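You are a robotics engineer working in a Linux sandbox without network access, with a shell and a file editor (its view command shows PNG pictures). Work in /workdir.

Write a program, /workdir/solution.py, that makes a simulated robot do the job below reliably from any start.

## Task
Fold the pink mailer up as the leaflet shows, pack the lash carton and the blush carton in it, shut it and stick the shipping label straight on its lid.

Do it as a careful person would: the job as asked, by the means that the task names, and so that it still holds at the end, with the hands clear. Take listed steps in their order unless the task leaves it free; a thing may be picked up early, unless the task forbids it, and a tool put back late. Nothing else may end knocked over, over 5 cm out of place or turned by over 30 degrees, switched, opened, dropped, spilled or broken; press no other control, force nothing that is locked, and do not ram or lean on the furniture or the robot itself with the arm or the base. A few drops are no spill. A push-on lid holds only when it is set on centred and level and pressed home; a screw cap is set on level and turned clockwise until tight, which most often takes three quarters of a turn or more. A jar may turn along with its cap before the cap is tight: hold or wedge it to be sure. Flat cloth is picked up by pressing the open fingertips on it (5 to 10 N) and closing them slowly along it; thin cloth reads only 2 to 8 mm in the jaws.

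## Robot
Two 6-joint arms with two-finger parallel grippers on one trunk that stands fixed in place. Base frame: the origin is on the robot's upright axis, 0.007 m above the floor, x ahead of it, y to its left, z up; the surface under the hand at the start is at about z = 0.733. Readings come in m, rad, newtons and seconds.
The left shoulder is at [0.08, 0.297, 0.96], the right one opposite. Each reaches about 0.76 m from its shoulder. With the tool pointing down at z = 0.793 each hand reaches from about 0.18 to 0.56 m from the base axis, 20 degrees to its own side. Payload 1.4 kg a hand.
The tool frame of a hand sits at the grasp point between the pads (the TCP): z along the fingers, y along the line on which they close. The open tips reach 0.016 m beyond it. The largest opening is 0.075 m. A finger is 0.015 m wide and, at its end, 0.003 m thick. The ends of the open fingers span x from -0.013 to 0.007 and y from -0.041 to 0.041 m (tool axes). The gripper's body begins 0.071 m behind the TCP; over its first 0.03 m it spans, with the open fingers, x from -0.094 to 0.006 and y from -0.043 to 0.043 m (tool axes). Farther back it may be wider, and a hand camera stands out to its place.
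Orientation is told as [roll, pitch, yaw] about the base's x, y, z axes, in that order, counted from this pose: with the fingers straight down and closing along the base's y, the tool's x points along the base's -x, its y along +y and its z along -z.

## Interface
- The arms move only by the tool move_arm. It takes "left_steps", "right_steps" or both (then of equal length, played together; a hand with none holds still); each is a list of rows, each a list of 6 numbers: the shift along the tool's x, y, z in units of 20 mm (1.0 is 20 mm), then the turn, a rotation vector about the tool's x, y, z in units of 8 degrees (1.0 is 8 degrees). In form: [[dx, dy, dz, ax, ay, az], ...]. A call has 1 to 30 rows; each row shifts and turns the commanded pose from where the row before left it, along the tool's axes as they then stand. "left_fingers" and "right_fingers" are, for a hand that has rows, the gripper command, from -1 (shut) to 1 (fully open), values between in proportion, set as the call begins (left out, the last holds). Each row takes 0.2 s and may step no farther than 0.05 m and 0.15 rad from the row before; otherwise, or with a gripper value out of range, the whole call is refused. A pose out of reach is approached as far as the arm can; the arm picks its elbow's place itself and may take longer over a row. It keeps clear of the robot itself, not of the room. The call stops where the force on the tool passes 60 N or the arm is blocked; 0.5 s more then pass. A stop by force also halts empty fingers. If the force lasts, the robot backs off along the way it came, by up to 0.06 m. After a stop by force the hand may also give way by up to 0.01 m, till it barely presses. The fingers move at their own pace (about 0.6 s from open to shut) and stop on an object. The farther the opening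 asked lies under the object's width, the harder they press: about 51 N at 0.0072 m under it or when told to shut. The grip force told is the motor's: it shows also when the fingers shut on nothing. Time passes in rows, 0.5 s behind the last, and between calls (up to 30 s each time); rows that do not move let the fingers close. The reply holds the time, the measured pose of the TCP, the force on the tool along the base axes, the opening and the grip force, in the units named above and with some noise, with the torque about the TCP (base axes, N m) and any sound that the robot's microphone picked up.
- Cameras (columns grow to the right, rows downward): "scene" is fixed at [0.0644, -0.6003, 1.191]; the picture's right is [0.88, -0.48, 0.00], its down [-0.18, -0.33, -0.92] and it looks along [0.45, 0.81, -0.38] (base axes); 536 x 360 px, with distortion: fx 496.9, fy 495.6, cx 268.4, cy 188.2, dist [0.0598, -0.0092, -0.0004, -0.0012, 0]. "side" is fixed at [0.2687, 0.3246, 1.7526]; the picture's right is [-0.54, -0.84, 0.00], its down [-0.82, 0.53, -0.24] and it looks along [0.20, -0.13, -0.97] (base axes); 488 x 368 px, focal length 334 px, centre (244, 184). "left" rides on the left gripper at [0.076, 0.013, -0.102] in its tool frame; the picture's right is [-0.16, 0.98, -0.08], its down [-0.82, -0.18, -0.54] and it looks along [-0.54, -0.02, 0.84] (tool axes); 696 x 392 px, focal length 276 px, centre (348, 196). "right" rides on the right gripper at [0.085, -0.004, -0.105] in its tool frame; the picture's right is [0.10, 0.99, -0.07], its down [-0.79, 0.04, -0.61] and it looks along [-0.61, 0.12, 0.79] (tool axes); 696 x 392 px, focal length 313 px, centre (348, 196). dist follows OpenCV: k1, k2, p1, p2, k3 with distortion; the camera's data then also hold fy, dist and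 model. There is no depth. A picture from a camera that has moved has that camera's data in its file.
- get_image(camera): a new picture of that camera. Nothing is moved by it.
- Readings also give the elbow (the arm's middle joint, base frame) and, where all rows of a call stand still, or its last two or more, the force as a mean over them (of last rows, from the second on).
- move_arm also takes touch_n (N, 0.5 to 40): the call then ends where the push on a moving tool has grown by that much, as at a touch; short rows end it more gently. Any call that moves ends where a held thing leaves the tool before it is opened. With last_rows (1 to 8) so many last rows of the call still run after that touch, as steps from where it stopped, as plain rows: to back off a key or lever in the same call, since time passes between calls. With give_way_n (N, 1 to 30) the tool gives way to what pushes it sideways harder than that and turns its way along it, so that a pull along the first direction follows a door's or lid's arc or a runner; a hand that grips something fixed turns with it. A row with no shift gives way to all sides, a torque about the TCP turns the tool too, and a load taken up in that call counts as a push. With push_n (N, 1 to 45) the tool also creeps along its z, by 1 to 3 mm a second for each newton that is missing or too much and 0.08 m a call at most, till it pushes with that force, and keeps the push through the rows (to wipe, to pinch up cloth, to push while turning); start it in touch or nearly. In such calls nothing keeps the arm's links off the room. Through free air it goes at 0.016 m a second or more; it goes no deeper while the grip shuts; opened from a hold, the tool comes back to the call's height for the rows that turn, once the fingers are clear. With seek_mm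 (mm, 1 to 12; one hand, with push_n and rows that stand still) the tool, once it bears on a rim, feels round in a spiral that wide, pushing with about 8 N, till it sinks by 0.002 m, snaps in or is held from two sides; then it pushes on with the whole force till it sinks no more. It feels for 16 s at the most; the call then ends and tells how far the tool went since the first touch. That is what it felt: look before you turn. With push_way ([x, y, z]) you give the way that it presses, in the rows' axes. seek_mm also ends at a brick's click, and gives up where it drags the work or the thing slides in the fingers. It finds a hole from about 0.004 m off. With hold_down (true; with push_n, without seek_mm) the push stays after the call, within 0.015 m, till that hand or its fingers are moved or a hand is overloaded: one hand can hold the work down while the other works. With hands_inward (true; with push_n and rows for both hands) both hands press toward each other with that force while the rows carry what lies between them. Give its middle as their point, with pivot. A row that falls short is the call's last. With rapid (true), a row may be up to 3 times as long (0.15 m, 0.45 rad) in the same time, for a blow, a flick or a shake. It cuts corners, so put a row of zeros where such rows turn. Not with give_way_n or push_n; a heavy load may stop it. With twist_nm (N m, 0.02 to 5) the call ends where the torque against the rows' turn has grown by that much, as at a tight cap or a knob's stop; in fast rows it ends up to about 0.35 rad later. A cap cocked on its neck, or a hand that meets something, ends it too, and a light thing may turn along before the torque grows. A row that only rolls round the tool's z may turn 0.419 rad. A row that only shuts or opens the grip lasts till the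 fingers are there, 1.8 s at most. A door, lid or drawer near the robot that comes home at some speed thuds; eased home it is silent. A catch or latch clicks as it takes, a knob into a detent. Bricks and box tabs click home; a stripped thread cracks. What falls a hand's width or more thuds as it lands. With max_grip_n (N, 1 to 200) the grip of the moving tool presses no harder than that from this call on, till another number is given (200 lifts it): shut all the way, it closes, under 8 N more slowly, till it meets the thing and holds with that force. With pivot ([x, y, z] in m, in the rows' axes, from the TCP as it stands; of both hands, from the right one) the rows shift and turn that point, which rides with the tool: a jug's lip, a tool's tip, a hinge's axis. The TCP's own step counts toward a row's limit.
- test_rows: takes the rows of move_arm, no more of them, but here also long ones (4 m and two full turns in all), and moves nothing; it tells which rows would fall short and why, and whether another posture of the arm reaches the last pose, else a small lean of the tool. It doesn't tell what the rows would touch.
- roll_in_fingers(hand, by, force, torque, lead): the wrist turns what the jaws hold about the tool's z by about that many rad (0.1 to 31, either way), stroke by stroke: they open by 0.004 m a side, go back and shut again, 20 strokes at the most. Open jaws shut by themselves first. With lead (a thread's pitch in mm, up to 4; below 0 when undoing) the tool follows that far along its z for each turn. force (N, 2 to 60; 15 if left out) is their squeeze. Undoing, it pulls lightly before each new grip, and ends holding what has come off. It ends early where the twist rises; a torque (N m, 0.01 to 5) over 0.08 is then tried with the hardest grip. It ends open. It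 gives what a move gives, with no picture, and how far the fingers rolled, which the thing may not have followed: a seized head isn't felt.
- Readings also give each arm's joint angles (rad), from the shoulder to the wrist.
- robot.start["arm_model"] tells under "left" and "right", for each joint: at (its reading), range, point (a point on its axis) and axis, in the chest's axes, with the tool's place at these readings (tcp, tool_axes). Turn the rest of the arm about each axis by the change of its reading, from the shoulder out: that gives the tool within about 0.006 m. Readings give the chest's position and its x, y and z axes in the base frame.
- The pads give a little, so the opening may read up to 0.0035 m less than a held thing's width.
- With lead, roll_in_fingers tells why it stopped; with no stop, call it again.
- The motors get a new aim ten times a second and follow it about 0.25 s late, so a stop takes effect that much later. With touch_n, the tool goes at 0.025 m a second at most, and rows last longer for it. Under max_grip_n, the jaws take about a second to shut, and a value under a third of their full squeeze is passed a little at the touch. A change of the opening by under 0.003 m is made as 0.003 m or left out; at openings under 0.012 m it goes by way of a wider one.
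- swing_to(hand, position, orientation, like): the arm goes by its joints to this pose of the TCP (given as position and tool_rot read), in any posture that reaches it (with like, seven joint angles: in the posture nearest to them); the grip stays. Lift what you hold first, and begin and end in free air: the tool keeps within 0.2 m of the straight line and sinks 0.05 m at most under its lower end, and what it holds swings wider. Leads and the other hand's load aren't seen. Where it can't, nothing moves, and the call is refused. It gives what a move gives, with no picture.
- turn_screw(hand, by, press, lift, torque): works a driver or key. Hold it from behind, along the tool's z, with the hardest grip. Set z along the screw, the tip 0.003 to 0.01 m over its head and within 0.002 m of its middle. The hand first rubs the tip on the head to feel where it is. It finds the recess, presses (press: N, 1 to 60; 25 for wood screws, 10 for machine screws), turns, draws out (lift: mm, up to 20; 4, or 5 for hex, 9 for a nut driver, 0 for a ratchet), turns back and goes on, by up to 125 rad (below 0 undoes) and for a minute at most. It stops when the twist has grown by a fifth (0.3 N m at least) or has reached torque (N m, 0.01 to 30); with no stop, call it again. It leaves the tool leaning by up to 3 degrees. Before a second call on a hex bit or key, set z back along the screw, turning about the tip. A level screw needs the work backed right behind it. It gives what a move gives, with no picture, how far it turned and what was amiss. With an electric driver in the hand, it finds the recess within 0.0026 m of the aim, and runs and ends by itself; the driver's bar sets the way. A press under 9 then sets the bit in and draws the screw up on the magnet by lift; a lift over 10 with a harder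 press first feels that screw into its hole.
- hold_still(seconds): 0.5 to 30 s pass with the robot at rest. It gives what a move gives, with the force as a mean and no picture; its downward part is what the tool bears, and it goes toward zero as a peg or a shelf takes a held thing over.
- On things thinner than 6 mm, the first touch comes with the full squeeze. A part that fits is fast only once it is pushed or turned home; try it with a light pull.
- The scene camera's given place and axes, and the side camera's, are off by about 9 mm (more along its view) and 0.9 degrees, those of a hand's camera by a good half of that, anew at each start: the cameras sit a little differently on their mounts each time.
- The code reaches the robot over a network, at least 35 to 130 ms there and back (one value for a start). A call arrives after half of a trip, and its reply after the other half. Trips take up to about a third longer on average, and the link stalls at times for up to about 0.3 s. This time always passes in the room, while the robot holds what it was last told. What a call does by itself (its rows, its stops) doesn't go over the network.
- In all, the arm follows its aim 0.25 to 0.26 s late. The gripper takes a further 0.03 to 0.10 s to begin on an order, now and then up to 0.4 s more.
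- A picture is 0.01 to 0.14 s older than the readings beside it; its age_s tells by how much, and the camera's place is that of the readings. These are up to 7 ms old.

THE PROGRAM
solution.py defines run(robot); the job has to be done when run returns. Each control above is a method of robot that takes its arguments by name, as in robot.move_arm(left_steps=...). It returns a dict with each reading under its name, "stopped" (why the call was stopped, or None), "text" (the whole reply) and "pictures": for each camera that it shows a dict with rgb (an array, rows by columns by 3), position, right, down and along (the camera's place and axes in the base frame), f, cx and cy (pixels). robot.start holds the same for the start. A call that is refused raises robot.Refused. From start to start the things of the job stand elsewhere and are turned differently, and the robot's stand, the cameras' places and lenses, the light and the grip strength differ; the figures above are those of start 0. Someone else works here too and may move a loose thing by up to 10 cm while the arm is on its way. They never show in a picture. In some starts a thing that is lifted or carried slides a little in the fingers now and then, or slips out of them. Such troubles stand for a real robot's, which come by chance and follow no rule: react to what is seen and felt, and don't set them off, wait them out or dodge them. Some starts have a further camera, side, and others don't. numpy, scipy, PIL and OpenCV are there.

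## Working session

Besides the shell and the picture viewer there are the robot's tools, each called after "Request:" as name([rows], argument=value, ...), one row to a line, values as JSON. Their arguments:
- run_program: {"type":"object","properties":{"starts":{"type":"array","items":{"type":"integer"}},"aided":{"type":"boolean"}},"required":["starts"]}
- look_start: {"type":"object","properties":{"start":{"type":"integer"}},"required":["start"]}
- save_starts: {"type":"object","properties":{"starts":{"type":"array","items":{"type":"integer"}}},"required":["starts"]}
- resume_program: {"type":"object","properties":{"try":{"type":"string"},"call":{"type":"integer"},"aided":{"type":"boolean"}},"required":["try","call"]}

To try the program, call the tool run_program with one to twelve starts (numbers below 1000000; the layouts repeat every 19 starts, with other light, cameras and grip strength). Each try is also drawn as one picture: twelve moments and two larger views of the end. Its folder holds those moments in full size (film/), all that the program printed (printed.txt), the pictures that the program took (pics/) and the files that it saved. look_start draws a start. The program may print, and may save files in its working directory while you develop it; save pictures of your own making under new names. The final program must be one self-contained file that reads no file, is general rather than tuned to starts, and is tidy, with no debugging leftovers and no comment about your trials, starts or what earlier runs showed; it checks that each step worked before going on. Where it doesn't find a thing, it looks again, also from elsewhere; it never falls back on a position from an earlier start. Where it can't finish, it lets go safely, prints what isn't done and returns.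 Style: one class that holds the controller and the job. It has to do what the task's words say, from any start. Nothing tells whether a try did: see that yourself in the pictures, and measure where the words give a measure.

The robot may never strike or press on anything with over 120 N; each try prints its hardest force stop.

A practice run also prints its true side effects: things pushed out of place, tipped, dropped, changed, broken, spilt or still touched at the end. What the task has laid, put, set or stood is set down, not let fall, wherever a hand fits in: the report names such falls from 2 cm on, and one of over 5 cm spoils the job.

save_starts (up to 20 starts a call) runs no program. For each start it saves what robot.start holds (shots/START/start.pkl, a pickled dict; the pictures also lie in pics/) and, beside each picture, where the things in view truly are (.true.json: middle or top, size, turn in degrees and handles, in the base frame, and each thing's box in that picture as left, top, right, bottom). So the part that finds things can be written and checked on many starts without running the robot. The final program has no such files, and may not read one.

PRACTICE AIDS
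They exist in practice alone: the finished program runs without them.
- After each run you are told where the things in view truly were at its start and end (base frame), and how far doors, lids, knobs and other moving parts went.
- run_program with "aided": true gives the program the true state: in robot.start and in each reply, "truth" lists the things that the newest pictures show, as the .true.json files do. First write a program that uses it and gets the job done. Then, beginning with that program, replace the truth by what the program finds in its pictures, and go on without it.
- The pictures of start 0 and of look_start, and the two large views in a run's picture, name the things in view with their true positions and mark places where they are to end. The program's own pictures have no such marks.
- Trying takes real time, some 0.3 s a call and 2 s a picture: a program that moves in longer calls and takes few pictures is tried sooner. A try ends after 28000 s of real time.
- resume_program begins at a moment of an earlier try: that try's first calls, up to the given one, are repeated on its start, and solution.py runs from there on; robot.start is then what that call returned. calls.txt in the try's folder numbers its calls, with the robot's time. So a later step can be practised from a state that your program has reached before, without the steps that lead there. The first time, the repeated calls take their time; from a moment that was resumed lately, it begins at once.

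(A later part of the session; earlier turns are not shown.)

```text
truly, at the end (base frame, m): pink mailer middle [0.373, -0.031, 0.751], turned 41.0 degrees; lash carton middle [0.369, 0.35, 0.759], turned 10.0 degrees; pink mailer inside top [0.371, -0.028, 0.753], turned 41.0 degrees; blush carton middle [0.524, 0.339, 0.758], turned 86.0 degrees; shipping label middle [0.455, -0.429, 0.825], turned -96.0 degrees; pink mailer right lid wing middle [0.34, 0.173, 0.751], turned to 0.0 degrees (shut 90.0, open 0.0); pink mailer right back ear middle [0.406, 0.114, 0.751], turned to 0.1 degrees (shut 90.0, open 0.0); pink mailer left front ear middle [0.341, -0.175, 0.751], turned to -0.3 degrees (shut 90.0, open 0.0); pink mailer right outer wall middle [0.471, 0.055, 0.751], turned to 0.0 degrees (shut 90.0, open 0.0); pink mailer right wall top middle [0.497, 0.078, 0.751], turned to 0.0 degrees (shut 90.0, open 0.0); pink mailer lid middle [0.258, 0.1, 0.751], turned to 0.0 degrees (shut 90.0, open 0.0); pink mailer front wall middle [0.431, -0.096, 0.751], turned to 0.1 degrees (shut 90.0, open 0.0); pink mailer right inner wall middle [0.523, 0.101, 0.751], turned to 0.1 degrees (shut 90.0, open 0.0); pink mailer back wall middle [0.315, 0.035, 0.751], turned to 0.1 degrees (shut 90.0, open 0.0); pink mailer left outer wall middle [0.276, -0.117, 0.751], turned to -0.3 degrees (shut 90.0, open 0.0); pink mailer left wall top middle [0.25, -0.14, 0.751], turned to -0.1 degrees (shut 90.0, open 0.0)
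truly, parts that move: pink mailer lid turns from 90 (shut) to 0 (open) degrees: -0 at the start, -0 to -0 on the way, 0 at the end; pink mailer tuck flap turns from 90 (shut) to 0 (open) degrees: -0 at the start, -0 to -0 on the way, 0 at the end; pink mailer left lid wing turns from 90 (shut) to 0 (open) degrees: 0 at the start, 0 to 0 on the way, 0 at the end; pink mailer back wall turns from 90 (shut) to 0 (open) degrees: -0 at the start, -0 to 0.2 on the way, 0.1 at the end; pink mailer left back ear turns from 90 (shut) to 0 (open) degrees: 0 at the start, 0 to 0 on the way, 0 at the end; pink mailer right lid wing turns from 90 (shut) to 0 (open) degrees: 0 at the start, 0 to 0.1 on the way, 0 at the end; pink mailer right back ear turns from 90 (shut) to 0 (open) degrees: 0 at the start, 0 to 0.1 on the way, 0.1 at the end; pink mailer left outer wall turns from 90 (shut) to 0 (open) degrees: -0 at the start, -0.4 to 0.2 on the way, -0.3 at the end
Trouble while laying the blank out: the flat mailer could not be slid into place.
Trouble while laying the blank out: the flat mailer could not be slid into place.
Trouble while laying the blank out: the flat mailer could not be slid into place.
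Trouble while laying the blank out: the flat mailer could not be slid into place.

start 307: the program ran to its end; ended at 473 s after 324 calls; force stops 0; side effects: none; picture: runs/100_start307/film.png
truly, at the start (base frame, m): pink mailer middle [0.447, 0.092, 0.732], turned -61.0 degrees; lash carton middle [0.367, 0.349, 0.739], turned -21.0 degrees; pink mailer inside top [0.45, 0.093, 0.733], turned -61.0 degrees; blush carton middle [0.655, 0.348, 0.739], turned 36.0 degrees; shipping label middle [0.482, -0.341, 0.805], turned -98.0 degrees; pink mailer front wall middle [0.37, 0.05, 0.732], turned to 0.0 degrees (shut 90.0, open 0.0); pink mailer right front ear middle [0.428, -0.055, 0.732], turned to -0.0 degrees (shut 90.0, open 0.0); pink mailer left wall top middle [0.368, 0.236, 0.732], turned to 0.0 degrees (shut 90.0, open 0.0); pink mailer left inner wall middle [0.352, 0.266, 0.732], turned to 0.0 degrees (shut 90.0, open 0.0); pink mailer left outer wall middle [0.385, 0.206, 0.732], turned to -0.0 degrees (shut 90.0, open 0.0); pink mailer left front ear middle [0.313, 0.155, 0.732], turned to -0.0 degrees (shut 90.0, open 0.0); pink mailer left back ear middle [0.466, 0.238, 0.732], turned to 0.0 degrees (shut 90.0, open 0.0); pink mailer right outer wall middle [0.509, -0.023, 0.732], turned to -0.0 degrees (shut 90.0, open 0.0); pink mailer right wall top middle [0.526, -0.053, 0.732], turned to 0.0 degrees (shut 90.0, open 0.0); pink mailer right inner wall middle [0.542, -0.083, 0.732], turned to 0.0 degrees (shut 90.0, open 0.0); pink mailer back wall middle [0.524, 0.134, 0.732], turned to -0.0 degrees (shut 90.0, open 0.0)
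truly, at the end (base frame, m): pink mailer middle [0.43, 0.076, 0.732], turned -86.0 degrees; lash carton middle [0.36, 0.4, 0.739], turned 18.0 degrees; pink mailer inside top [0.434, 0.076, 0.733], turned -86.0 degrees; blush carton middle [0.655, 0.348, 0.739], turned 36.0 degrees; shipping label middle [0.482, -0.341, 0.805], turned -98.0 degrees; pink mailer right inner wall middle [0.439, -0.08, 0.785], turned to 51.0 degrees (shut 90.0, open 0.0); pink mailer left lid wing middle [0.515, 0.192, 0.839], turned to 6.2 degrees (shut 90.0, open 0.0); pink mailer right wall top middle [0.44, -0.085, 0.752], turned to 35.8 degrees (shut 90.0, open 0.0); pink mailer left inner wall middle [0.417, 0.275, 0.733], turned to 0.9 degrees (shut 90.0, open 0.0); pink mailer right lid wing middle [0.531, -0.028, 0.838], turned to 0.0 degrees (shut 90.0, open 0.0); pink mailer left wall top middle [0.419, 0.241, 0.732], turned to 0.8 degrees (shut 90.0, open 0.0); pink mailer left front ear middle [0.36, 0.191, 0.762], turned to 17.1 degrees (shut 90.0, open 0.0); pink mailer right front ear middle [0.39, -0.023, 0.769], turned to 87.7 degrees (shut 90.0, open 0.0); pink mailer right outer wall middle [0.438, -0.052, 0.741], turned to 16.2 degrees (shut 90.0, open 0.0); pink mailer left back ear middle [0.496, 0.195, 0.761], turned to -38.7 degrees (shut 90.0, open 0.0); pink mailer left outer wall middle [0.421, 0.206, 0.732], turned to 0.0 degrees (shut 90.0, open 0.0)
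truly, parts that move: pink mailer front wall turns from 90 (shut) to 0 (open) degrees: 0 at the start, 0 to 128.5 on the way, 66 at the end; pink mailer right front ear turns from 90 (shut) to 0 (open) degrees: -0 at the start, -2.4 to 166.1 on the way, 87.7 at the end; pink mailer left wall top turns from 90 (shut) to 0 (open) degrees: 0 at the start, 0 to 2.8 on the way, 0.8 at the end; pink mailer left inner wall turns from 90 (shut) to 0 (open) degrees: 0 at the start, 0 to 2.4 on the way, 0.9 at the end; pink mailer left outer wall turns from 90 (shut) to 0 (open) degrees: -0 at the start, -10 to 3.4 on the way, 0 at the end; pink mailer left front ear turns from 90 (shut) to 0 (open) degrees: -0 at the start, -0 to 41.3 on the way, 17.1 at the end; pink mailer left back ear turns from 90 (shut) to 0 (open) degrees: 0 at the start, -78.8 to 43.5 on the way, -38.7 at the end; pink mailer right outer wall turns from 90 (shut) to 0 (open) degrees: -0 at the start, -1.4 to 90.4 on the way, 16.2 at the end
Trouble while folding the right side: the inner wall did not lock.
Trouble while folding the right side: the inner wall did not lock.
Trouble while folding the right side: the inner wall did not lock.
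Trouble while folding the right side: an ear sprang back too far.

start 308: the program ran to its end; ended at 337 s after 224 calls; force stops 0; side effects: none; picture: runs/100_start308/film.png
truly, at the start (base frame, m): pink mailer middle [0.383, 0.061, 0.742], turned -61.0 degrees; lash carton middle [0.612, 0.334, 0.749], turned -119.0 degrees; pink mailer inside top [0.386, 0.063, 0.744], turned -61.0 degrees; blush carton middle [0.444, 0.355, 0.75], turned -107.0 degrees; shipping label middle [0.52, -0.219, 0.816], turned -123.0 degrees; pink mailer left inner wall middle [0.286, 0.235, 0.742], turned to 0.0 degrees (shut 90.0, open 0.0); pink mailer front wall middle [0.306, 0.019, 0.742], turned to 0.0 degrees (shut 90.0, open 0.0); pink mailer left wall top middle [0.303, 0.205, 0.742], turned to 0.0 degrees (shut 90.0, open 0.0); pink mailer left outer wall middle [0.32, 0.175, 0.742], turned to -0.0 degrees (shut 90.0, open 0.0); pink mailer right front ear middle [0.365, -0.086, 0.742], turned to -0.0 degrees (shut 90.0, open 0.0); pink mailer left back ear middle [0.4, 0.208, 0.742], turned to 0.0 degrees (shut 90.0, open 0.0); pink mailer left front ear middle [0.249, 0.124, 0.742], turned to -0.0 degrees (shut 90.0, open 0.0); pink mailer right outer wall middle [0.446, -0.053, 0.742], turned to -0.0 degrees (shut 90.0, open 0.0); pink mailer left lid wing middle [0.482, 0.242, 0.742], turned to 0.0 degrees (shut 90.0, open 0.0); pink mailer right wall top middle [0.463, -0.083, 0.742], turned to 0.0 degrees (shut 90.0, open 0.0); pink mailer back wall middle [0.46, 0.104, 0.742], turned to -0.0 degrees (shut 90.0, open 0.0)
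truly, at the end (base frame, m): pink mailer middle [0.412, 0.133, 0.742], turned -78.0 degrees; lash carton middle [0.573, 0.545, 0.749], turned -154.0 degrees; pink mailer inside top [0.416, 0.134, 0.744], turned -78.0 degrees; blush carton middle [0.452, 0.487, 0.75], turned -154.0 degrees; shipping label middle [0.52, -0.219, 0.816], turned -123.0 degrees; pink mailer left lid wing middle [0.486, 0.262, 0.85], turned to 2.4 degrees (shut 90.0, open 0.0); pink mailer left back ear middle [0.449, 0.264, 0.772], turned to -2.9 degrees (shut 90.0, open 0.0); pink mailer right front ear middle [0.364, 0.0, 0.766], turned to -1.4 degrees (shut 90.0, open 0.0); pink mailer left inner wall middle [0.369, 0.327, 0.745], turned to 1.0 degrees (shut 90.0, open 0.0); pink mailer right inner wall middle [0.454, -0.061, 0.744], turned to 0.6 degrees (shut 90.0, open 0.0); pink mailer left wall top middle [0.376, 0.294, 0.743], turned to 1.0 degrees (shut 90.0, open 0.0); pink mailer right wall top middle [0.447, -0.028, 0.743], turned to 0.7 degrees (shut 90.0, open 0.0); pink mailer left outer wall middle [0.384, 0.26, 0.743], turned to 0.7 degrees (shut 90.0, open 0.0); pink mailer right outer wall middle [0.44, 0.006, 0.743], turned to 0.3 degrees (shut 90.0, open 0.0); pink mailer right lid wing middle [0.534, 0.047, 0.85], turned to 0.0 degrees (shut 90.0, open 0.0); pink mailer right back ear middle [0.5, 0.03, 0.772], turned to -3.9 degrees (shut 90.0, open 0.0)
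truly, parts that move: pink mailer left inner wall turns from 90 (shut) to 0 (open) degrees: 0 at the start, 0 to 1.3 on the way, 1 at the end; pink mailer front wall turns from 90 (shut) to 0 (open) degrees: 0 at the start, 0 to 118.3 on the way, 53.2 at the end; pink mailer left wall top turns from 90 (shut) to 0 (open) degrees: 0 at the start, 0 to 2.8 on the way, 1 at the end; pink mailer left outer wall turns from 90 (shut) to 0 (open) degrees: -0 at the start, -6.9 to 0.7 on the way, 0.7 at the end; pink mailer right front ear turns from 90 (shut) to 0 (open) degrees: -0 at the start, -4.8 to 0.2 on the way, -1.4 at the end; pink mailer left back ear turns from 90 (shut) to 0 (open) degrees: 0 at the start, -18.3 to 45.2 on the way, -2.9 at the end; pink mailer left front ear turns from 90 (shut) to 0 (open) degrees: -0 at the start, -0 to 42.1 on the way, 14.5 at the end; pink mailer right outer wall turns from 90 (shut) to 0 (open) degrees: -0 at the start, -2.7 to 3.6 on the way, 0.3 at the end
Trouble while raising the front and back walls: a move fell short (stopped in row 1 (left hand): the arm was blocked; the commanded pose is now the measured one).
Trouble while raising the front and back walls: the left hand missed the lid's wing.
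Trouble while raising the front and back walls: the left hand missed the lid's wing.
Trouble while raising the front and back walls: the left hand missed the lid's wing.

start 309: the program ran to its end; ended at 157 s after 145 calls; force stops 0; side effects: none; picture: runs/100_start309/film.png
truly, at the start (base frame, m): pink mailer middle [0.424, 0.062, 0.737], turned 134.0 degrees; lash carton middle [0.475, 0.383, 0.744], turned 7.0 degrees; pink mailer inside top [0.421, 0.059, 0.738], turned 134.0 degrees; blush carton middle [0.636, 0.342, 0.745], turned -109.0 degrees; shipping label middle [0.467, -0.303, 0.81], turned -67.0 degrees; pink mailer lid middle [0.299, -0.06, 0.737], turned to -0.0 degrees (shut 90.0, open 0.0); pink mailer right inner wall middle [0.285, 0.204, 0.737], turned to 0.0 degrees (shut 90.0, open 0.0); pink mailer tuck flap middle [0.24, -0.118, 0.737], turned to -0.0 degrees (shut 90.0, open 0.0); pink mailer right wall top middle [0.309, 0.18, 0.737], turned to -0.0 degrees (shut 90.0, open 0.0); pink mailer right lid wing middle [0.222, 0.018, 0.737], turned to 0.0 degrees (shut 90.0, open 0.0); pink mailer right outer wall middle [0.333, 0.155, 0.737], turned to -0.0 degrees (shut 90.0, open 0.0); pink mailer right front ear middle [0.402, 0.209, 0.737], turned to -0.0 degrees (shut 90.0, open 0.0); pink mailer back wall middle [0.361, 0.0, 0.737], turned to -0.0 degrees (shut 90.0, open 0.0); pink mailer right back ear middle [0.278, 0.087, 0.737], turned to 0.0 degrees (shut 90.0, open 0.0); pink mailer left lid wing middle [0.376, -0.139, 0.737], turned to 0.0 degrees (shut 90.0, open 0.0); pink mailer left back ear middle [0.446, -0.084, 0.737], turned to 0.0 degrees (shut 90.0, open 0.0)
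truly, at the end (base frame, m): pink mailer middle [0.371, 0.158, 0.737], turned 152.0 degrees; lash carton middle [0.414, 0.426, 0.744], turned 21.0 degrees; pink mailer inside top [0.369, 0.155, 0.738], turned 152.0 degrees; blush carton middle [0.574, 0.424, 0.745], turned -75.0 degrees; shipping label middle [0.467, -0.303, 0.81], turned -67.0 degrees; pink mailer left lid wing middle [0.388, -0.048, 0.737], turned to 0.2 degrees (shut 90.0, open 0.0); pink mailer front wall middle [0.411, 0.236, 0.737], turned to 0.0 degrees (shut 90.0, open 0.0); pink mailer right front ear middle [0.304, 0.29, 0.737], turned to 0.0 degrees (shut 90.0, open 0.0); pink mailer tuck flap middle [0.252, -0.07, 0.737], turned to 0.0 degrees (shut 90.0, open 0.0); pink mailer lid middle [0.29, 0.003, 0.737], turned to 0.0 degrees (shut 90.0, open 0.0); pink mailer left back ear middle [0.437, 0.026, 0.737], turned to 0.0 degrees (shut 90.0, open 0.0); pink mailer right outer wall middle [0.256, 0.218, 0.737], turned to -0.2 degrees (shut 90.0, open 0.0); pink mailer back wall middle [0.33, 0.08, 0.737], turned to 0.0 degrees (shut 90.0, open 0.0); pink mailer right wall top middle [0.225, 0.234, 0.737], turned to 0.0 degrees (shut 90.0, open 0.0); pink mailer left front ear middle [0.517, 0.18, 0.737], turned to 0.0 degrees (shut 90.0, open 0.0); label feeder middle [0.504, -0.287, 0.773], turned -67.0 degrees
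truly, parts that move: pink mailer lid turns from 90 (shut) to 0 (open) degrees: -0 at the start, -0 to -0 on the way, 0 at the end; pink mailer right inner wall turns from 90 (shut) to 0 (open) degrees: 0 at the start, 0 to 0.1 on the way, 0 at the end; pink mailer tuck flap turns from 90 (shut) to 0 (open) degrees: -0 at the start, -0 to -0 on the way, 0 at the end; pink mailer right wall top turns from 90 (shut) to 0 (open) degrees: -0 at the start, -0 to -0 on the way, 0 at the end; pink mailer right lid wing turns from 90 (shut) to 0 (open) degrees: 0 at the start, 0 to 0 on the way, 0 at the end; pink mailer right outer wall turns from 90 (shut) to 0 (open) degrees: -0 at the start, -0.4 to -0 on the way, -0.2 at the end; pink mailer right front ear turns from 90 (shut) to 0 (open) degrees: -0 at the start, -0 to -0 on the way, 0 at the end; pink mailer back wall turns from 90 (shut) to 0 (open) degrees: -0 at the start, -0 to -0 on the way, 0 at the end
Trouble while laying the blank out: a move fell short (out of reach).
Trouble while laying the blank out: a move fell short (out of reach).
Trouble while laying the blank out: a move fell short (out of reach).
Trouble while laying the blank out: a move fell short (out of reach).

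start 311: the program ran to its end; ended at 486 s after 326 calls; force stops 0; side effects: none; picture: runs/100_start311/film.png
truly, at the start (base frame, m): pink mailer middle [0.438, 0.067, 0.744], turned -120.0 degrees; lash carton middle [0.371, 0.334, 0.751], turned 91.0 degrees; pink mailer inside top [0.442, 0.065, 0.745], turned -120.0 degrees; blush carton middle [0.466, 0.375, 0.751], turned -131.0 degrees; shipping label middle [0.464, -0.27, 0.817], turned -65.0 degrees; pink mailer right front ear middle [0.303, 0.007, 0.744], turned to -0.0 degrees (shut 90.0, open 0.0); pink mailer right wall top middle [0.356, -0.076, 0.744], turned to 0.0 degrees (shut 90.0, open 0.0); pink mailer right outer wall middle [0.373, -0.045, 0.744], turned to -0.0 degrees (shut 90.0, open 0.0); pink mailer right inner wall middle [0.339, -0.105, 0.744], turned to 0.0 degrees (shut 90.0, open 0.0); pink mailer left front ear middle [0.423, 0.214, 0.744], turned to -0.0 degrees (shut 90.0, open 0.0); pink mailer front wall middle [0.362, 0.111, 0.744], turned to 0.0 degrees (shut 90.0, open 0.0); pink mailer right back ear middle [0.453, -0.08, 0.744], turned to 0.0 degrees (shut 90.0, open 0.0); pink mailer left outer wall middle [0.503, 0.18, 0.744], turned to -0.0 degrees (shut 90.0, open 0.0); pink mailer left wall top middle [0.521, 0.21, 0.744], turned to 0.0 degrees (shut 90.0, open 0.0); pink mailer left inner wall middle [0.538, 0.24, 0.744], turned to 0.0 degrees (shut 90.0, open 0.0); pink mailer back wall middle [0.515, 0.023, 0.744], turned to -0.0 degrees (shut 90.0, open 0.0)
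truly, at the end (base frame, m): pink mailer middle [0.443, 0.158, 0.744], turned -91.0 degrees; lash carton middle [0.407, 0.472, 0.751], turned 27.0 degrees; pink mailer inside top [0.447, 0.158, 0.745], turned -91.0 degrees; blush carton middle [0.566, 0.469, 0.751], turned -161.0 degrees; shipping label middle [0.464, -0.27, 0.817], turned -65.0 degrees; pink mailer right inner wall middle [0.441, 0.039, 0.82], turned to 79.3 degrees (shut 90.0, open 0.0); pink mailer right wall top middle [0.441, 0.019, 0.796], turned to 4.8 degrees (shut 90.0, open 0.0); pink mailer left lid wing middle [0.541, 0.267, 0.852], turned to 2.7 degrees (shut 90.0, open 0.0); pink mailer right lid wing middle [0.539, 0.047, 0.851], turned to -0.0 degrees (shut 90.0, open 0.0); pink mailer left inner wall middle [0.445, 0.357, 0.745], turned to 0.9 degrees (shut 90.0, open 0.0); pink mailer right outer wall middle [0.441, 0.04, 0.769], turned to 51.8 degrees (shut 90.0, open 0.0); pink mailer left front ear middle [0.379, 0.278, 0.773], turned to 11.0 degrees (shut 90.0, open 0.0); pink mailer left wall top middle [0.444, 0.323, 0.744], turned to 0.9 degrees (shut 90.0, open 0.0); pink mailer right front ear middle [0.395, 0.063, 0.782], turned to 88.0 degrees (shut 90.0, open 0.0); pink mailer right back ear middle [0.478, 0.059, 0.777], turned to 80.3 degrees (shut 90.0, open 0.0); pink mailer left back ear middle [0.506, 0.277, 0.773], turned to -3.8 degrees (shut 90.0, open 0.0)
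truly, parts that move: pink mailer right front ear turns from 90 (shut) to 0 (open) degrees: -0 at the start, -0 to 168.5 on the way, 88 at the end; pink mailer right wall top turns from 90 (shut) to 0 (open) degrees: 0 at the start, -9.9 to 66.4 on the way, 4.8 at the end; pink mailer right outer wall turns from 90 (shut) to 0 (open) degrees: -0 at the start, -2.3 to 91.4 on the way, 51.8 at the end; pink mailer right inner wall turns from 90 (shut) to 0 (open) degrees: 0 at the start, 0 to 140.4 on the way, 79.3 at the end; pink mailer left front ear turns from 90 (shut) to 0 (open) degrees: -0 at the start, -0 to 41.3 on the way, 11 at the end; pink mailer front wall turns from 90 (shut) to 0 (open) degrees: 0 at the start, 0 to 125.3 on the way, 65.3 at the end; pink mailer right back ear turns from 90 (shut) to 0 (open) degrees: 0 at the start, -11.6 to 149.4 on the way, 80.3 at the end; pink mailer left outer wall turns from 90 (shut) to 0 (open) degrees: -0 at the start, -8.1 to 2.5 on the way, 0.2 at the end
Trouble while folding the right side: the inner wall did not lock.
Trouble while folding the right side: the inner wall did not lock.
Trouble while folding the right side: the inner wall did not lock.
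Trouble while folding the right side: the inner wall did not lock.

start 312: the program ran to its end; ended at 731 s after 518 calls; force stops 0; side effects: order box front is still touched; picture: runs/100_start312/film.png
truly, at the start (base frame, m): pink mailer middle [0.439, 0.029, 0.739], turned -67.0 degrees; lash carton middle [0.352, 0.322, 0.745], turned -5.0 degrees; pink mailer inside top [0.443, 0.031, 0.74], turned -67.0 degrees; blush carton middle [0.463, 0.28, 0.747], turned 39.0 degrees; shipping label middle [0.562, -0.421, 0.812], turned -58.0 degrees; pink mailer left inner wall middle [0.361, 0.212, 0.739], turned to 0.0 degrees (shut 90.0, open 0.0); pink mailer left wall top middle [0.374, 0.181, 0.739], turned to 0.0 degrees (shut 90.0, open 0.0); pink mailer left outer wall middle [0.388, 0.149, 0.739], turned to -0.0 degrees (shut 90.0, open 0.0); pink mailer left front ear middle [0.312, 0.105, 0.739], turned to -0.0 degrees (shut 90.0, open 0.0); pink mailer front wall middle [0.359, -0.005, 0.739], turned to 0.0 degrees (shut 90.0, open 0.0); pink mailer left back ear middle [0.472, 0.173, 0.739], turned to 0.0 degrees (shut 90.0, open 0.0); pink mailer right front ear middle [0.407, -0.115, 0.739], turned to -0.0 degrees (shut 90.0, open 0.0); pink mailer left lid wing middle [0.557, 0.199, 0.739], turned to 0.0 degrees (shut 90.0, open 0.0); pink mailer right outer wall middle [0.49, -0.091, 0.739], turned to -0.0 degrees (shut 90.0, open 0.0); pink mailer back wall middle [0.52, 0.064, 0.739], turned to -0.0 degrees (shut 90.0, open 0.0); pink mailer right wall top middle [0.504, -0.123, 0.739], turned to 0.0 degrees (shut 90.0, open 0.0)
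truly, at the end (base frame, m): pink mailer middle [0.437, 0.024, 0.739], turned -93.0 degrees; lash carton middle [0.438, 0.0, 0.748], turned -93.0 degrees; pink mailer inside top [0.441, 0.024, 0.74], turned -93.0 degrees; blush carton middle [0.439, 0.074, 0.75], turned 180.0 degrees; shipping label middle [0.562, -0.421, 0.812], turned -58.0 degrees; pink mailer left wall top middle [0.442, 0.119, 0.802], turned to 88.2 degrees (shut 90.0, open 0.0); pink mailer front wall middle [0.38, 0.027, 0.77], turned to 89.9 degrees (shut 90.0, open 0.0); pink mailer left inner wall middle [0.442, 0.115, 0.771], turned to 91.2 degrees (shut 90.0, open 0.0); pink mailer left outer wall middle [0.442, 0.122, 0.77], turned to 89.6 degrees (shut 90.0, open 0.0); pink mailer left lid wing middle [0.473, 0.108, 0.856], turned to 93.2 degrees (shut 90.0, open 0.0); pink mailer right lid wing middle [0.48, -0.088, 0.857], turned to 14.6 degrees (shut 90.0, open 0.0); pink mailer back wall middle [0.493, 0.021, 0.77], turned to 90.5 degrees (shut 90.0, open 0.0); pink mailer lid middle [0.492, 0.021, 0.857], turned to 0.6 degrees (shut 90.0, open 0.0); pink mailer right wall top middle [0.432, -0.071, 0.802], turned to 89.7 degrees (shut 90.0, open 0.0); pink mailer right inner wall middle [0.432, -0.067, 0.771], turned to 89.6 degrees (shut 90.0, open 0.0); pink mailer right outer wall middle [0.432, -0.074, 0.77], turned to 89.6 degrees (shut 90.0, open 0.0)
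truly, parts that move: pink mailer left inner wall turns from 90 (shut) to 0 (open) degrees: 0 at the start, 0 to 109.7 on the way, 91.2 at the end; pink mailer left wall top turns from 90 (shut) to 0 (open) degrees: 0 at the start, 0 to 98.3 on the way, 88.2 at the end; pink mailer left outer wall turns from 90 (shut) to 0 (open) degrees: -0 at the start, -3.3 to 90.4 on the way, 89.6 at the end; pink mailer left front ear turns from 90 (shut) to 0 (open) degrees: -0 at the start, -0 to 156.2 on the way, 89.5 at the end; pink mailer front wall turns from 90 (shut) to 0 (open) degrees: 0 at the start, 0 to 128.9 on the way, 89.9 at the end; pink mailer left back ear turns from 90 (shut) to 0 (open) degrees: 0 at the start, -78.2 to 171.9 on the way, 89.5 at the end; pink mailer right front ear turns from 90 (shut) to 0 (open) degrees: -0 at the start, -0.9 to 164.7 on the way, 89.5 at the end; pink mailer left lid wing turns from 90 (shut) to 0 (open) degrees: 0 at the start, 0 to 172 on the way, 93.2 at the end
Trouble while folding the left side: the inner wall did not lock.
Trouble while folding the left side: the inner wall did not lock.
Trouble while folding the left side: the inner wall did not lock.
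Trouble while folding the right wing and the tuck flap: the wing sprang back too far.
Trouble while folding the right wing and the tuck flap: the wing sprang back too far.

start 313: the program ran to its end; ended at 712 s after 500 calls; force stops 0; side effects: order lashes broken; picture: runs/100_start313/film.png
truly, at the start (base frame, m): pink mailer middle [0.439, 0.037, 0.74], turned -90.0 degrees; lash carton middle [0.579, 0.375, 0.748], turned 176.0 degrees; pink mailer inside top [0.443, 0.037, 0.742], turned -90.0 degrees; blush carton middle [0.628, 0.262, 0.748], turned -131.0 degrees; shipping label middle [0.562, -0.211, 0.814], turned -124.0 degrees; pink mailer left front ear middle [0.353, 0.157, 0.74], turned to -0.0 degrees (shut 90.0, open 0.0); pink mailer right front ear middle [0.353, -0.083, 0.74], turned to -0.0 degrees (shut 90.0, open 0.0); pink mailer front wall middle [0.352, 0.037, 0.74], turned to 0.0 degrees (shut 90.0, open 0.0); pink mailer left outer wall middle [0.439, 0.167, 0.74], turned to -0.0 degrees (shut 90.0, open 0.0); pink mailer left wall top middle [0.439, 0.202, 0.74], turned to 0.0 degrees (shut 90.0, open 0.0); pink mailer left inner wall middle [0.439, 0.236, 0.74], turned to 0.0 degrees (shut 90.0, open 0.0); pink mailer right outer wall middle [0.44, -0.093, 0.74], turned to -0.0 degrees (shut 90.0, open 0.0); pink mailer right wall top middle [0.44, -0.128, 0.74], turned to 0.0 degrees (shut 90.0, open 0.0); pink mailer right inner wall middle [0.44, -0.162, 0.74], turned to 0.0 degrees (shut 90.0, open 0.0); pink mailer left back ear middle [0.526, 0.157, 0.74], turned to 0.0 degrees (shut 90.0, open 0.0); pink mailer back wall middle [0.528, 0.037, 0.74], turned to -0.0 degrees (shut 90.0, open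 0.0)
truly, at the end (base frame, m): shipping label middle [0.447, 0.027, 0.803], turned -89.0 degrees; pink mailer left wall top middle [0.446, 0.122, 0.804], turned to 87.0 degrees (shut 90.0, open 0.0); pink mailer left inner wall middle [0.446, 0.118, 0.773], turned to 92.4 degrees (shut 90.0, open 0.0); pink mailer right wall top middle [0.451, -0.068, 0.804], turned to 87.2 degrees (shut 90.0, open 0.0); pink mailer right outer wall middle [0.451, -0.072, 0.772], turned to 89.6 degrees (shut 90.0, open 0.0); pink mailer right inner wall middle [0.451, -0.065, 0.773], turned to 92.1 degrees (shut 90.0, open 0.0); pink mailer lid middle [0.449, 0.027, 0.801], turned to 91.2 degrees (shut 90.0, open 0.0); pink mailer tuck flap middle [0.394, 0.025, 0.771], turned to 88.4 degrees (shut 90.0, open 0.0); pink mailer front wall middle [0.391, 0.025, 0.772], turned to 89.2 degrees (shut 90.0, open 0.0); label feeder middle [0.596, -0.233, 0.776], turned -124.0 degrees; pink mailer back wall middle [0.504, 0.028, 0.772], turned to 91.2 degrees (shut 90.0, open 0.0)
truly, parts that move: pink mailer left front ear turns from 90 (shut) to 0 (open) degrees: -0 at the start, -0 to 155 on the way, 89.5 at the end; pink mailer right front ear turns from 90 (shut) to 0 (open) degrees: -0 at the start, -0.9 to 168.5 on the way, 89.5 at the end; pink mailer front wall turns from 90 (shut) to 0 (open) degrees: 0 at the start, 0 to 123.9 on the way, 89.2 at the end; pink mailer left outer wall turns from 90 (shut) to 0 (open) degrees: -0 at the start, -6 to 90.4 on the way, 89.6 at the end; pink mailer left wall top turns from 90 (shut) to 0 (open) degrees: 0 at the start, 0 to 98.1 on the way, 87 at the end; pink mailer left inner wall turns from 90 (shut) to 0 (open) degrees: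 0 at the start, 0 to 109.5 on the way, 92.4 at the end; pink mailer right outer wall turns from 90 (shut) to 0 (open) degrees: -0 at the start, -1.4 to 90.4 on the way, 89.6 at the end; pink mailer right wall top turns from 90 (shut) to 0 (open) degrees: 0 at the start, 0 to 98.8 on the way, 87.2 at the end
Trouble while folding the left side: the inner wall did not lock.

start 314: the program ran to its end; ended at 448 s after 311 calls; force stops 0; side effects: none; picture: runs/100_start314/film.png
truly, at the start (base frame, m): pink mailer middle [0.301, 0.164, 0.749], turned -108.0 degrees; lash carton middle [0.575, 0.371, 0.756], turned 18.0 degrees; pink mailer inside top [0.305, 0.163, 0.751], turned -108.0 degrees; blush carton middle [0.356, 0.461, 0.757], turned -146.0 degrees; shipping label middle [0.512, -0.244, 0.823], turned -78.0 degrees; pink mailer right wall top middle [0.25, 0.007, 0.749], turned to 0.0 degrees (shut 90.0, open 0.0); pink mailer right inner wall middle [0.239, -0.025, 0.749], turned to 0.0 degrees (shut 90.0, open 0.0); pink mailer right outer wall middle [0.26, 0.04, 0.749], turned to -0.0 degrees (shut 90.0, open 0.0); pink mailer right back ear middle [0.346, 0.023, 0.749], turned to 0.0 degrees (shut 90.0, open 0.0); pink mailer right front ear middle [0.181, 0.077, 0.749], turned to -0.0 degrees (shut 90.0, open 0.0); pink mailer right lid wing middle [0.433, 0.005, 0.749], turned to 0.0 degrees (shut 90.0, open 0.0); pink mailer back wall middle [0.385, 0.137, 0.749], turned to -0.0 degrees (shut 90.0, open 0.0); pink mailer left front ear middle [0.256, 0.305, 0.749], turned to -0.0 degrees (shut 90.0, open 0.0); pink mailer left outer wall middle [0.341, 0.288, 0.749], turned to -0.0 degrees (shut 90.0, open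 0.0); pink mailer left wall top middle [0.352, 0.321, 0.749], turned to 0.0 degrees (shut 90.0, open 0.0); pink mailer front wall middle [0.217, 0.191, 0.749], turned to 0.0 degrees (shut 90.0, open 0.0)
truly, at the end (base frame, m): pink mailer middle [0.427, 0.16, 0.749], turned -93.0 degrees; lash carton middle [0.567, 0.475, 0.756], turned 20.0 degrees; pink mailer inside top [0.431, 0.16, 0.751], turned -93.0 degrees; blush carton middle [0.356, 0.461, 0.757], turned -146.0 degrees; shipping label middle [0.512, -0.244, 0.823], turned -78.0 degrees; pink mailer right wall top middle [0.42, 0.023, 0.802], turned to 36.8 degrees (shut 90.0, open 0.0); pink mailer right inner wall middle [0.421, 0.052, 0.816], turned to 71.6 degrees (shut 90.0, open 0.0); pink mailer right lid wing middle [0.513, 0.045, 0.857], turned to -0.0 degrees (shut 90.0, open 0.0); pink mailer left lid wing middle [0.523, 0.266, 0.858], turned to 5.6 degrees (shut 90.0, open 0.0); pink mailer left front ear middle [0.371, 0.282, 0.78], turned to 17.8 degrees (shut 90.0, open 0.0); pink mailer left inner wall middle [0.437, 0.359, 0.75], turned to 0.9 degrees (shut 90.0, open 0.0); pink mailer right outer wall middle [0.421, 0.042, 0.774], turned to 51.4 degrees (shut 90.0, open 0.0); pink mailer left wall top middle [0.436, 0.325, 0.749], turned to 0.8 degrees (shut 90.0, open 0.0); pink mailer right front ear middle [0.376, 0.067, 0.787], turned to 88.3 degrees (shut 90.0, open 0.0); pink mailer right back ear middle [0.455, 0.062, 0.781], turned to 86.8 degrees (shut 90.0, open 0.0); pink mailer left outer wall middle [0.434, 0.29, 0.749], turned to 0.0 degrees (shut 90.0, open 0.0)
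truly, parts that move: pink mailer right wall top turns from 90 (shut) to 0 (open) degrees: 0 at the start, 0 to 68.6 on the way, 36.8 at the end; pink mailer right inner wall turns from 90 (shut) to 0 (open) degrees: 0 at the start, 0 to 119.5 on the way, 71.6 at the end; pink mailer right outer wall turns from 90 (shut) to 0 (open) degrees: -0 at the start, -1.4 to 90.4 on the way, 51.4 at the end; pink mailer right back ear turns from 90 (shut) to 0 (open) degrees: 0 at the start, -43 to 167.5 on the way, 86.8 at the end; pink mailer right front ear turns from 90 (shut) to 0 (open) degrees: -0 at the start, -1.1 to 169.4 on the way, 88.3 at the end; pink mailer right lid wing turns from 90 (shut) to 0 (open) degrees: 0 at the start, 0 to 0 on the way, -0 at the end; pink mailer back wall turns from 90 (shut) to 0 (open) degrees: -0 at the start, -0 to 162.4 on the way, 87.5 at the end; pink mailer left front ear turns from 90 (shut) to 0 (open) degrees: -0 at the start, -0 to 41.5 on the way, 17.8 at the end
Trouble while folding the right side: the inner wall did not lock.
Trouble while folding the right side: the inner wall did not lock.
Trouble while folding the right side: the inner wall did not lock.
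Trouble while folding the right side: the inner wall did not lock.
```

```bash
cd /workdir; ./last.sh | grep -vE "\] seen [0-5]%|^ +lash|^lash|^blush" | ./g.sh | cut -c1-150
```

```text
## runs/100_start303 == 32 cal == 81 placed
TROUBLE bend:1307 <raise_back_wall:1313 <raise_walls:1704 a move fell short (stopped in row 2 (left hand): the arm was blocked; the commanded pose is 
TROUBLE grip_card:1180 <raise_back_wall:1297 <raise_walls:1704 the left hand missed the lid's wing
TROUBLE grip_card:1180 <raise_back_wall:1297 <raise_walls:1704 the left hand missed the lid's wing
TROUBLE grip_card:1180 <raise_back_wall:1297 <raise_walls:1704 the left hand missed the lid's wing
FAILED walls
## runs/100_start304 == 32 cal == 71 placed == 127 walls == 208 rside
TROUBLE build_side:1730 the inner wall did not lock == 308 lside == 359 packed == 395 wing1 == 435 tuck
TROUBLE shut:1777 the lid is not home
TROUBLE shut:1773 the lid stands half open
TROUBLE shut:1773 the lid stands half open
TROUBLE shut:1773 the lid stands half open
## runs/100_start305 == 32 cal
TROUBLE bring_blank:1126 <lay_out:1690 the flat mailer could not be slid into place
TROUBLE bring_blank:1126 <lay_out:1690 the flat mailer could not be slid into place
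TROUBLE bring_blank:1126 <lay_out:1690 the flat mailer could not be slid into place
TROUBLE bring_blank:1126 <lay_out:1690 the flat mailer could not be slid into place
FAILED placed
## runs/100_start307 == 32 cal == 59 placed == 115 walls
TROUBLE build_side:1730 the inner wall did not lock
TROUBLE build_side:1730 the inner wall did not lock
TROUBLE build_side:1730 the inner wall did not lock
TROUBLE build_side:1718 an ear sprang back too far
FAILED rside
## runs/100_start308 == 32 cal == 73 placed
TROUBLE bend:1307 <raise_back_wall:1313 <raise_walls:1704 a move fell short (stopped in row 1 (left hand): the arm was blocked; the commanded pose is 
TROUBLE grip_card:1180 <raise_back_wall:1297 <raise_walls:1704 the left hand missed the lid's wing
TROUBLE grip_card:1180 <raise_back_wall:1297 <raise_walls:1704 the left hand missed the lid's wing
TROUBLE grip_card:1180 <raise_back_wall:1297 <raise_walls:1704 the left hand missed the lid's wing
FAILED walls
## runs/100_start309 == 32 cal
TROUBLE slide_blank:1108 <bring_blank:1124 <lay_out:1690 a move fell short (out of reach)
TROUBLE slide_blank:1114 <bring_blank:1124 <lay_out:1690 a move fell short (out of reach)
TROUBLE slide_blank:1108 <bring_blank:1124 <lay_out:1690 a move fell short (out of reach)
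TROUBLE slide_blank:1108 <bring_blank:1124 <lay_out:1690 a move fell short (out of reach)
FAILED placed
## runs/100_start311 == 32 cal == 68 placed == 125 walls
TROUBLE build_side:1730 the inner wall did not lock
TROUBLE build_side:1730 the inner wall did not lock
TROUBLE build_side:1730 the inner wall did not lock
TROUBLE build_side:1730 the inner wall did not lock
FAILED rside
## runs/100_start312 == 32 cal == 68 placed == 124 walls == 203 rside
TROUBLE build_side:1730 the inner wall did not lock
TROUBLE build_side:1730 the inner wall did not lock
TROUBLE build_side:1730 the inner wall did not lock == 383 lside == 431 packed == 467 wing1
TROUBLE bend_flaps:1765 the wing sprang back too far
TROUBLE bend_flaps:1765 the wing sprang back too far
## runs/100_start313 == 32 cal == 83 placed == 139 walls == 218 rside
TROUBLE build_side:1730 the inner wall did not lock == 330 lside == 380 packed == 416 wing1 == 448 tuck == 471 shut
on lid False
slip [-5. 1.3] -1.161587874800603
on lid (array([ 3.3, -1.1]), np.float64(-1.2860306287460417)) == 500 label
DONE label
## runs/100_start314 == 32 cal == 59 placed == 115 walls
TROUBLE build_side:1730 the inner wall did not lock
TROUBLE build_side:1730 the inner wall did not lock
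TROUBLE build_side:1730 the inner wall did not lock
TROUBLE build_side:1730 the inner wall did not lock
FAILED rside
```

```bash
cd /workdir && cat > r.sh <<'E'
#!/bin/bash
# r.sh run 'tag regex' : compact lines for steps
for d in /workdir/runs/$1*; do echo "## ${d##*/}"; grep -E "\] ($2) |click|TROUBLE" $d/out.txt | sed -E "s/ F\[[^]]*\]//g; s/^\[([0-9]+) [0-9.]+\]/\1/; s/ (${H:-lbe|lfe|rbe|rfe|llw|rlw|l})=-?[0-9]+//g; s/ [rl]ow=(89|90)//g; s/ box\[[^]]*\] -?[0-9]+//; s/\[ +/[/g; s/.*click.*/CLICK/; s/TROUBLE.*/TROUBLE/; s/ BENT.*//" | tr -s ' ' | head -${N:-99} | sed -z 's/\n\(CLICK\|TROUBLE\)/ \1/g'; done
E
chmod +x r.sh; for s in 307 311 314; do N=9 ./r.sh 100_start$s '105|48|29|soft [0-9]+|pressed [0-9]+'; done; for s in 304 312 313; do N=16 ./r.sh 100_start$s '105|29|soft [0-9]+|pressed [0-9]+' | sed -E '/ l\[/s/ r(iw|wt)=[0-9]+//g'; done
```

```text
## 100_start307
169 105 r[1 0 6] w58.0 bw=87 fw=92 riw=32 rwt=65
170 48 r[-2 -5 -9] w48.1 bw=87 fw=91 riw=73 rwt=65
172 29 r[1 -7 -5] w28.6 bw=87 fw=91 riw=99 rwt=64
173 soft 24 r[-1 -5 -5] w8.9 bw=87 fw=91 riw=117 rwt=63
174 pressed 14 r[-3 -8 -3] w9.2 bw=87 fw=91 riw=117 rwt=63
175 pressed 16 r[-2 -7 -3] w12.2 bw=87 fw=91 riw=117 rwt=63
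176 pressed 22 r[-2 -8 -3] w12.2 bw=87 fw=91 riw=117 rwt=63 TROUBLE
210 48 r[0 -8 -11] w47.3 bw=86 fw=91 riw=106 row=87 rwt=37
## 100_start311
179 105 r[2 2 4] w57.6 bw=77 fw=90 riw=40 row=86 rwt=66
180 48 r[3 -2 -6] w47.6 bw=77 fw=90 riw=85 rwt=57
182 29 r[-1 -7 5] w29.6 bw=78 fw=89 riw=107 rwt=52
183 soft 24 r[-2 -7 3] w9.1 bw=80 fw=89 riw=123 rwt=56
184 pressed 14 r[-4 -9 12] w9.0 bw=81 fw=89 riw=120 rwt=60
185 pressed 16 r[-4 -10 0] w13.0 bw=81 fw=89 riw=118 rwt=58
186 pressed 22 r[-3 -11 0] w13.0 bw=81 fw=89 riw=118 rwt=59 TROUBLE
220 48 r[-1 0 24] w49.0 bw=85 fw=90 riw=74 row=91 rwt=36
## 100_start314
169 105 r[-1 -1 1] w58.1 bw=87 fw=92 riw=38 rwt=66
170 48 r[3 -7 -19] w48.1 bw=87 fw=91 riw=81 rwt=68
172 29 r[0 -6 -8] w28.9 bw=87 fw=91 riw=98 rwt=67
173 soft 24 r[-1 -4 -8] w8.9 bw=87 fw=91 riw=116 rwt=64
174 pressed 14 r[-4 -7 -2] w9.2 bw=87 fw=91 riw=116 rwt=64
175 pressed 16 r[-3 -7 -2] w12.2 bw=87 fw=91 riw=116 rwt=64
176 pressed 22 r[-4 -8 -2] w12.2 bw=87 fw=91 riw=116 rwt=64 TROUBLE
210 48 r[4 -5 -23] w46.2 bw=89 fw=89 riw=103 row=88 rwt=47
## 100_start304
181 105 r[3 -1 3] w57.8 bw=84 fw=90 riw=24 row=83 rwt=85
184 29 r[-2 -13 -2] w29.5 bw=86 fw=90 riw=63 rwt=98
185 soft 24 r[-2 -10 -2] w9.7 bw=86 fw=89 riw=110 rwt=69
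186 pressed 14 r[-5 -14 6] w9.4 bw=86 fw=88 riw=104 rwt=76
187 pressed 16 r[-4 -11 1] w12.2 bw=86 fw=87 riw=100 rwt=80 CLICK
188 pressed 22 r[-3 -12 0] w12.4 bw=87 fw=87 riw=100 rwt=80
258 105 l[-6 -2 -2] w57.6 bw=88 fw=90 liw=15 low=86 lwt=93
261 29 l[0 -15 -3] w29.0 bw=88 fw=90 liw=63 lwt=98
262 soft 24 l[3 -15 -3] w9.9 bw=88 fw=90 liw=109 lwt=70
263 pressed 14 l[3 -14 1] w10.4 bw=88 fw=90 liw=109 lwt=69
264 pressed 16 l[4 -14 -4] w14.2 bw=89 fw=89 liw=109 lwt=69
265 pressed 22 l[5 -14 -4] w13.1 bw=89 fw=89 liw=109 lwt=69 TROUBLE TROUBLE TROUBLE
## 100_start312
178 105 r[6 -2 -4] w58.0 bw=86 fw=91 riw=24 row=87 rwt=93
181 29 r[-1 -10 -1] w28.6 bw=86 fw=91 riw=64 rwt=97
182 soft 24 r[-3 -8 -2] w8.8 bw=86 fw=90 riw=109 rwt=71 CLICK
183 pressed 14 r[-4 -6 3] w9.4 bw=87 fw=89 riw=100 rwt=80
253 105 l[-8 -4 -5] w57.8 fw=91 liw=16 low=88 lwt=98
256 29 l[3 -9 -3] w29.3 bw=89 fw=91 liw=63 lwt=98
257 soft 24 l[3 -8 -3] w8.8 bw=89 fw=90 liw=110 lwt=70
258 pressed 14 l[7 -10 -1] w9.4 bw=89 fw=90 liw=103 lwt=78
259 pressed 16 l[7 -9 -4] w12.3 bw=89 fw=90 liw=101 lwt=78
260 pressed 22 l[6 -11 -5] w12.3 bw=89 fw=90 liw=101 lwt=78 TROUBLE CLICK
296 29 l[-3 -6 -3] w29.0 bw=89 fw=91 liw=98 lwt=81
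297 soft 24 l[4 0 0] w8.8 bw=89 fw=91 liw=98 lwt=82
298 pressed 14 l[6 -2 7] w8.8 bw=89 fw=91 liw=98 lwt=82
## 100_start313
193 105 r[1 -3 -1] w58.1 bw=86 fw=90 riw=24 row=85 rwt=88
196 29 r[-5 -12 -4] w29.2 bw=86 fw=90 riw=66 rwt=96
197 soft 24 r[-5 -10 -4] w8.8 bw=86 fw=90 riw=110 rwt=70 CLICK
198 pressed 14 r[-9 -13 2] w9.2 bw=87 fw=90 riw=100 rwt=81
268 105 l[-5 -3 -2] w57.8 fw=90 liw=24 low=85 lwt=89
271 29 l[3 -12 -3] w29.2 bw=89 fw=90 liw=63 lwt=98
272 soft 24 l[3 -11 -4] w9.9 bw=89 fw=90 liw=110 lwt=69 CLICK
273 pressed 14 l[6 -12 -1] w9.5 bw=89 fw=90 liw=99 lwt=81 TROUBLE
309 29 l[8 5 49] w29.2 bw=89 fw=90 liw=98 lwt=81
310 soft 24 l[19 37 54] w5.4 bw=89 fw=89 liw=96 lwt=84
```

```bash
cd /workdir && for s in 303 308 311 307 304; do H='lfe|rfe|llw|rlw|fw|low|lwt|row' N=6 ./r.sh 100_start$s 'bend \(1[24].*\)|held' | sed -E 's/ w[0-9.]+//g'; done; grep -h "seen" runs/100_start31[23]/out.txt | grep -E "li[-+]|lo[-+]" | sed -E 's/ box.* (liw=[0-9]+).*(low=[0-9]+).*/ \1 \2/' | head -8;  python3 t70.py 100_start311 112 118 left
```

```text
## 100_start303
124 bend (126, -4, 10, 6) l[1 -9 -2] r[10 -9 -12] tilt5 bw=134 lbe=7 l=-11
125 bend (140, -14, 11, 7) l[-2 -8 -12] r[6 -10 -3] tilt5 bw=139 lbe=-6 l=-14
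126 bend (142, -42, 4, 18) l[-2 1 -5] r[-2 3 4] bw=143 lbe=-12 l=-42 TROUBLE TROUBLE TROUBLE
## 100_start308
140 bend (126, -4, 10, 6) l[1 -7 -5] r[14 -2 -16] tilt8 bw=134 lbe=7 l=-6
141 bend (140, -14, 11, 7) l[-1 -9 -6] r[12 -3 -5] tilt4 bw=137 l=-12
142 bend (142, -42, 4, 18) l[-2 0 2] r[1 3 1] bw=140 lbe=-6 l=-39
143 bend (148, -50, 3, 26) l[-2 2 3] r[1 4 1] bw=141 lbe=-6 l=-41
144 held l[-1 0 0] r[1 4 1] bw=146 lbe=-18 l=-47 TROUBLE
## 100_start311
111 bend (126, -4, 10, 6) l[3 -9 0] r[17 -1 -11] tilt5 bw=134 lbe=7 l=-17
112 bend (140, -14, 11, 7) l[0 -7 -6] r[13 -2 0] tilt8 bw=137 l=-20
113 bend (142, -42, 4, 18) l[-4 -6 -8] r[-1 -3 3] bw=140 lbe=-7 l=-42
114 bend (148, -50, 3, 26) l[-4 -4 -6] r[-1 -2 4] bw=142 lbe=-9 l=-45
115 held l[-4 -8 -12] r[-1 -2 4] bw=149 lbe=-29 l=-54 TROUBLE
## 100_start307
101 bend (126, -4, 10, 6) l[4 -7 -2] r[20 1 -14] tilt7 bw=128 lbe=16 l=-3
102 bend (140, -14, 11, 7) l[4 -13 -8] r[17 -1 -4] tilt5 bw=139 lbe=-5 l=-14
103 bend (142, -42, 4, 18) l[6 -20 -10] r[13 -2 -1] bw=150 lbe=-35 l=-54
104 bend (148, -50, 3, 26) l[7 -22 -17] r[13 -2 -1] bw=162 lbe=-74 l=-67
105 held l[7 -22 -18] r[13 -2 -1] bw=162 lbe=-79 l=-68 TROUBLE
## 100_start304
113 bend (126, -4, 10, 6) l[-3 -3 -7] r[10 2 -2] tilt10 bw=135 lbe=5 l=-5
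114 bend (140, -14, 11, 7) l[-6 -5 -11] r[7 0 8] tilt6 lbe=-7 l=-10
115 bend (142, -42, 4, 18) l[-2 -18 -12] r[3 -8 4] bw=147 lbe=-25 l=-51
116 bend (148, -50, 3, 26) l[-1 -18 -12] r[3 -7 4] bw=150 lbe=-33 l=-56
117 held l[-1 -21 -21] r[3 -7 4] bw=162 lbe=-78 l=-69 CLICK
[267 389.5] seen 2% li-30 liw=100 low=90
[280 404.8] seen 3% lfe-7 lbe-4 li-32 liw=100 low=90
[307 439.2] seen 3% li-27 liw=96 low=90
[320 455.2] seen 3% lfe-4 lbe-4 li-27 liw=96 low=90
[347 491.5] seen 2% li-26 liw=96 low=90
[280 395.8] seen 2% li-29 liw=98 low=90
[293 411.3] seen 2% lfe-6 lbe-4 li-30 liw=98 low=90
112 q[  5 14 69 -130 -64 -76] d[-2 3 5 15 -4 6] F[ 8.1 -11.1 -10.4] T[ 3.4 -7.6 12.9] gap105
113 q[ 5 19 41 -81 -61 -75] d[-1 4 5 14 14 5] F[ 5.9 -6.6 -15.7] T[-1.8 11.1 10.4] gap116
114 q[ 5 20 41 -81 -60 -75] d[-1 6 5 16 21 4] F[ 1.1 -0.7 -23.8] T[-14.4 11.4 -10.6] gap148
115 q[ 5 21 41 -80 -60 -75] d[-1 6 5 16 21 4] F[ 3 -5.6 -20.4] T[-6.3 15.8 2.5] gap143
116 q[ 4 43 -9 -33 -61 -74] d[-0 -0 0 0 0 1] F[ 2.9 -3.6 0.1] T[ 7.2 4.7 11.7] gap3
117 q[ 10 52 -32 -6 -59 -86] d[-0 -1 1 -1 0 1] F[ 7.2 -11.8 -2.3] T[23.4 12.6 33.6] gap3
118 q[ 10 52 -32 -5 -59 -86] d[-1 -1 1 -1 0 1] F[ 7.7 -12.3 -2.3] T[24.5 13.7 35.5] gap4
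```

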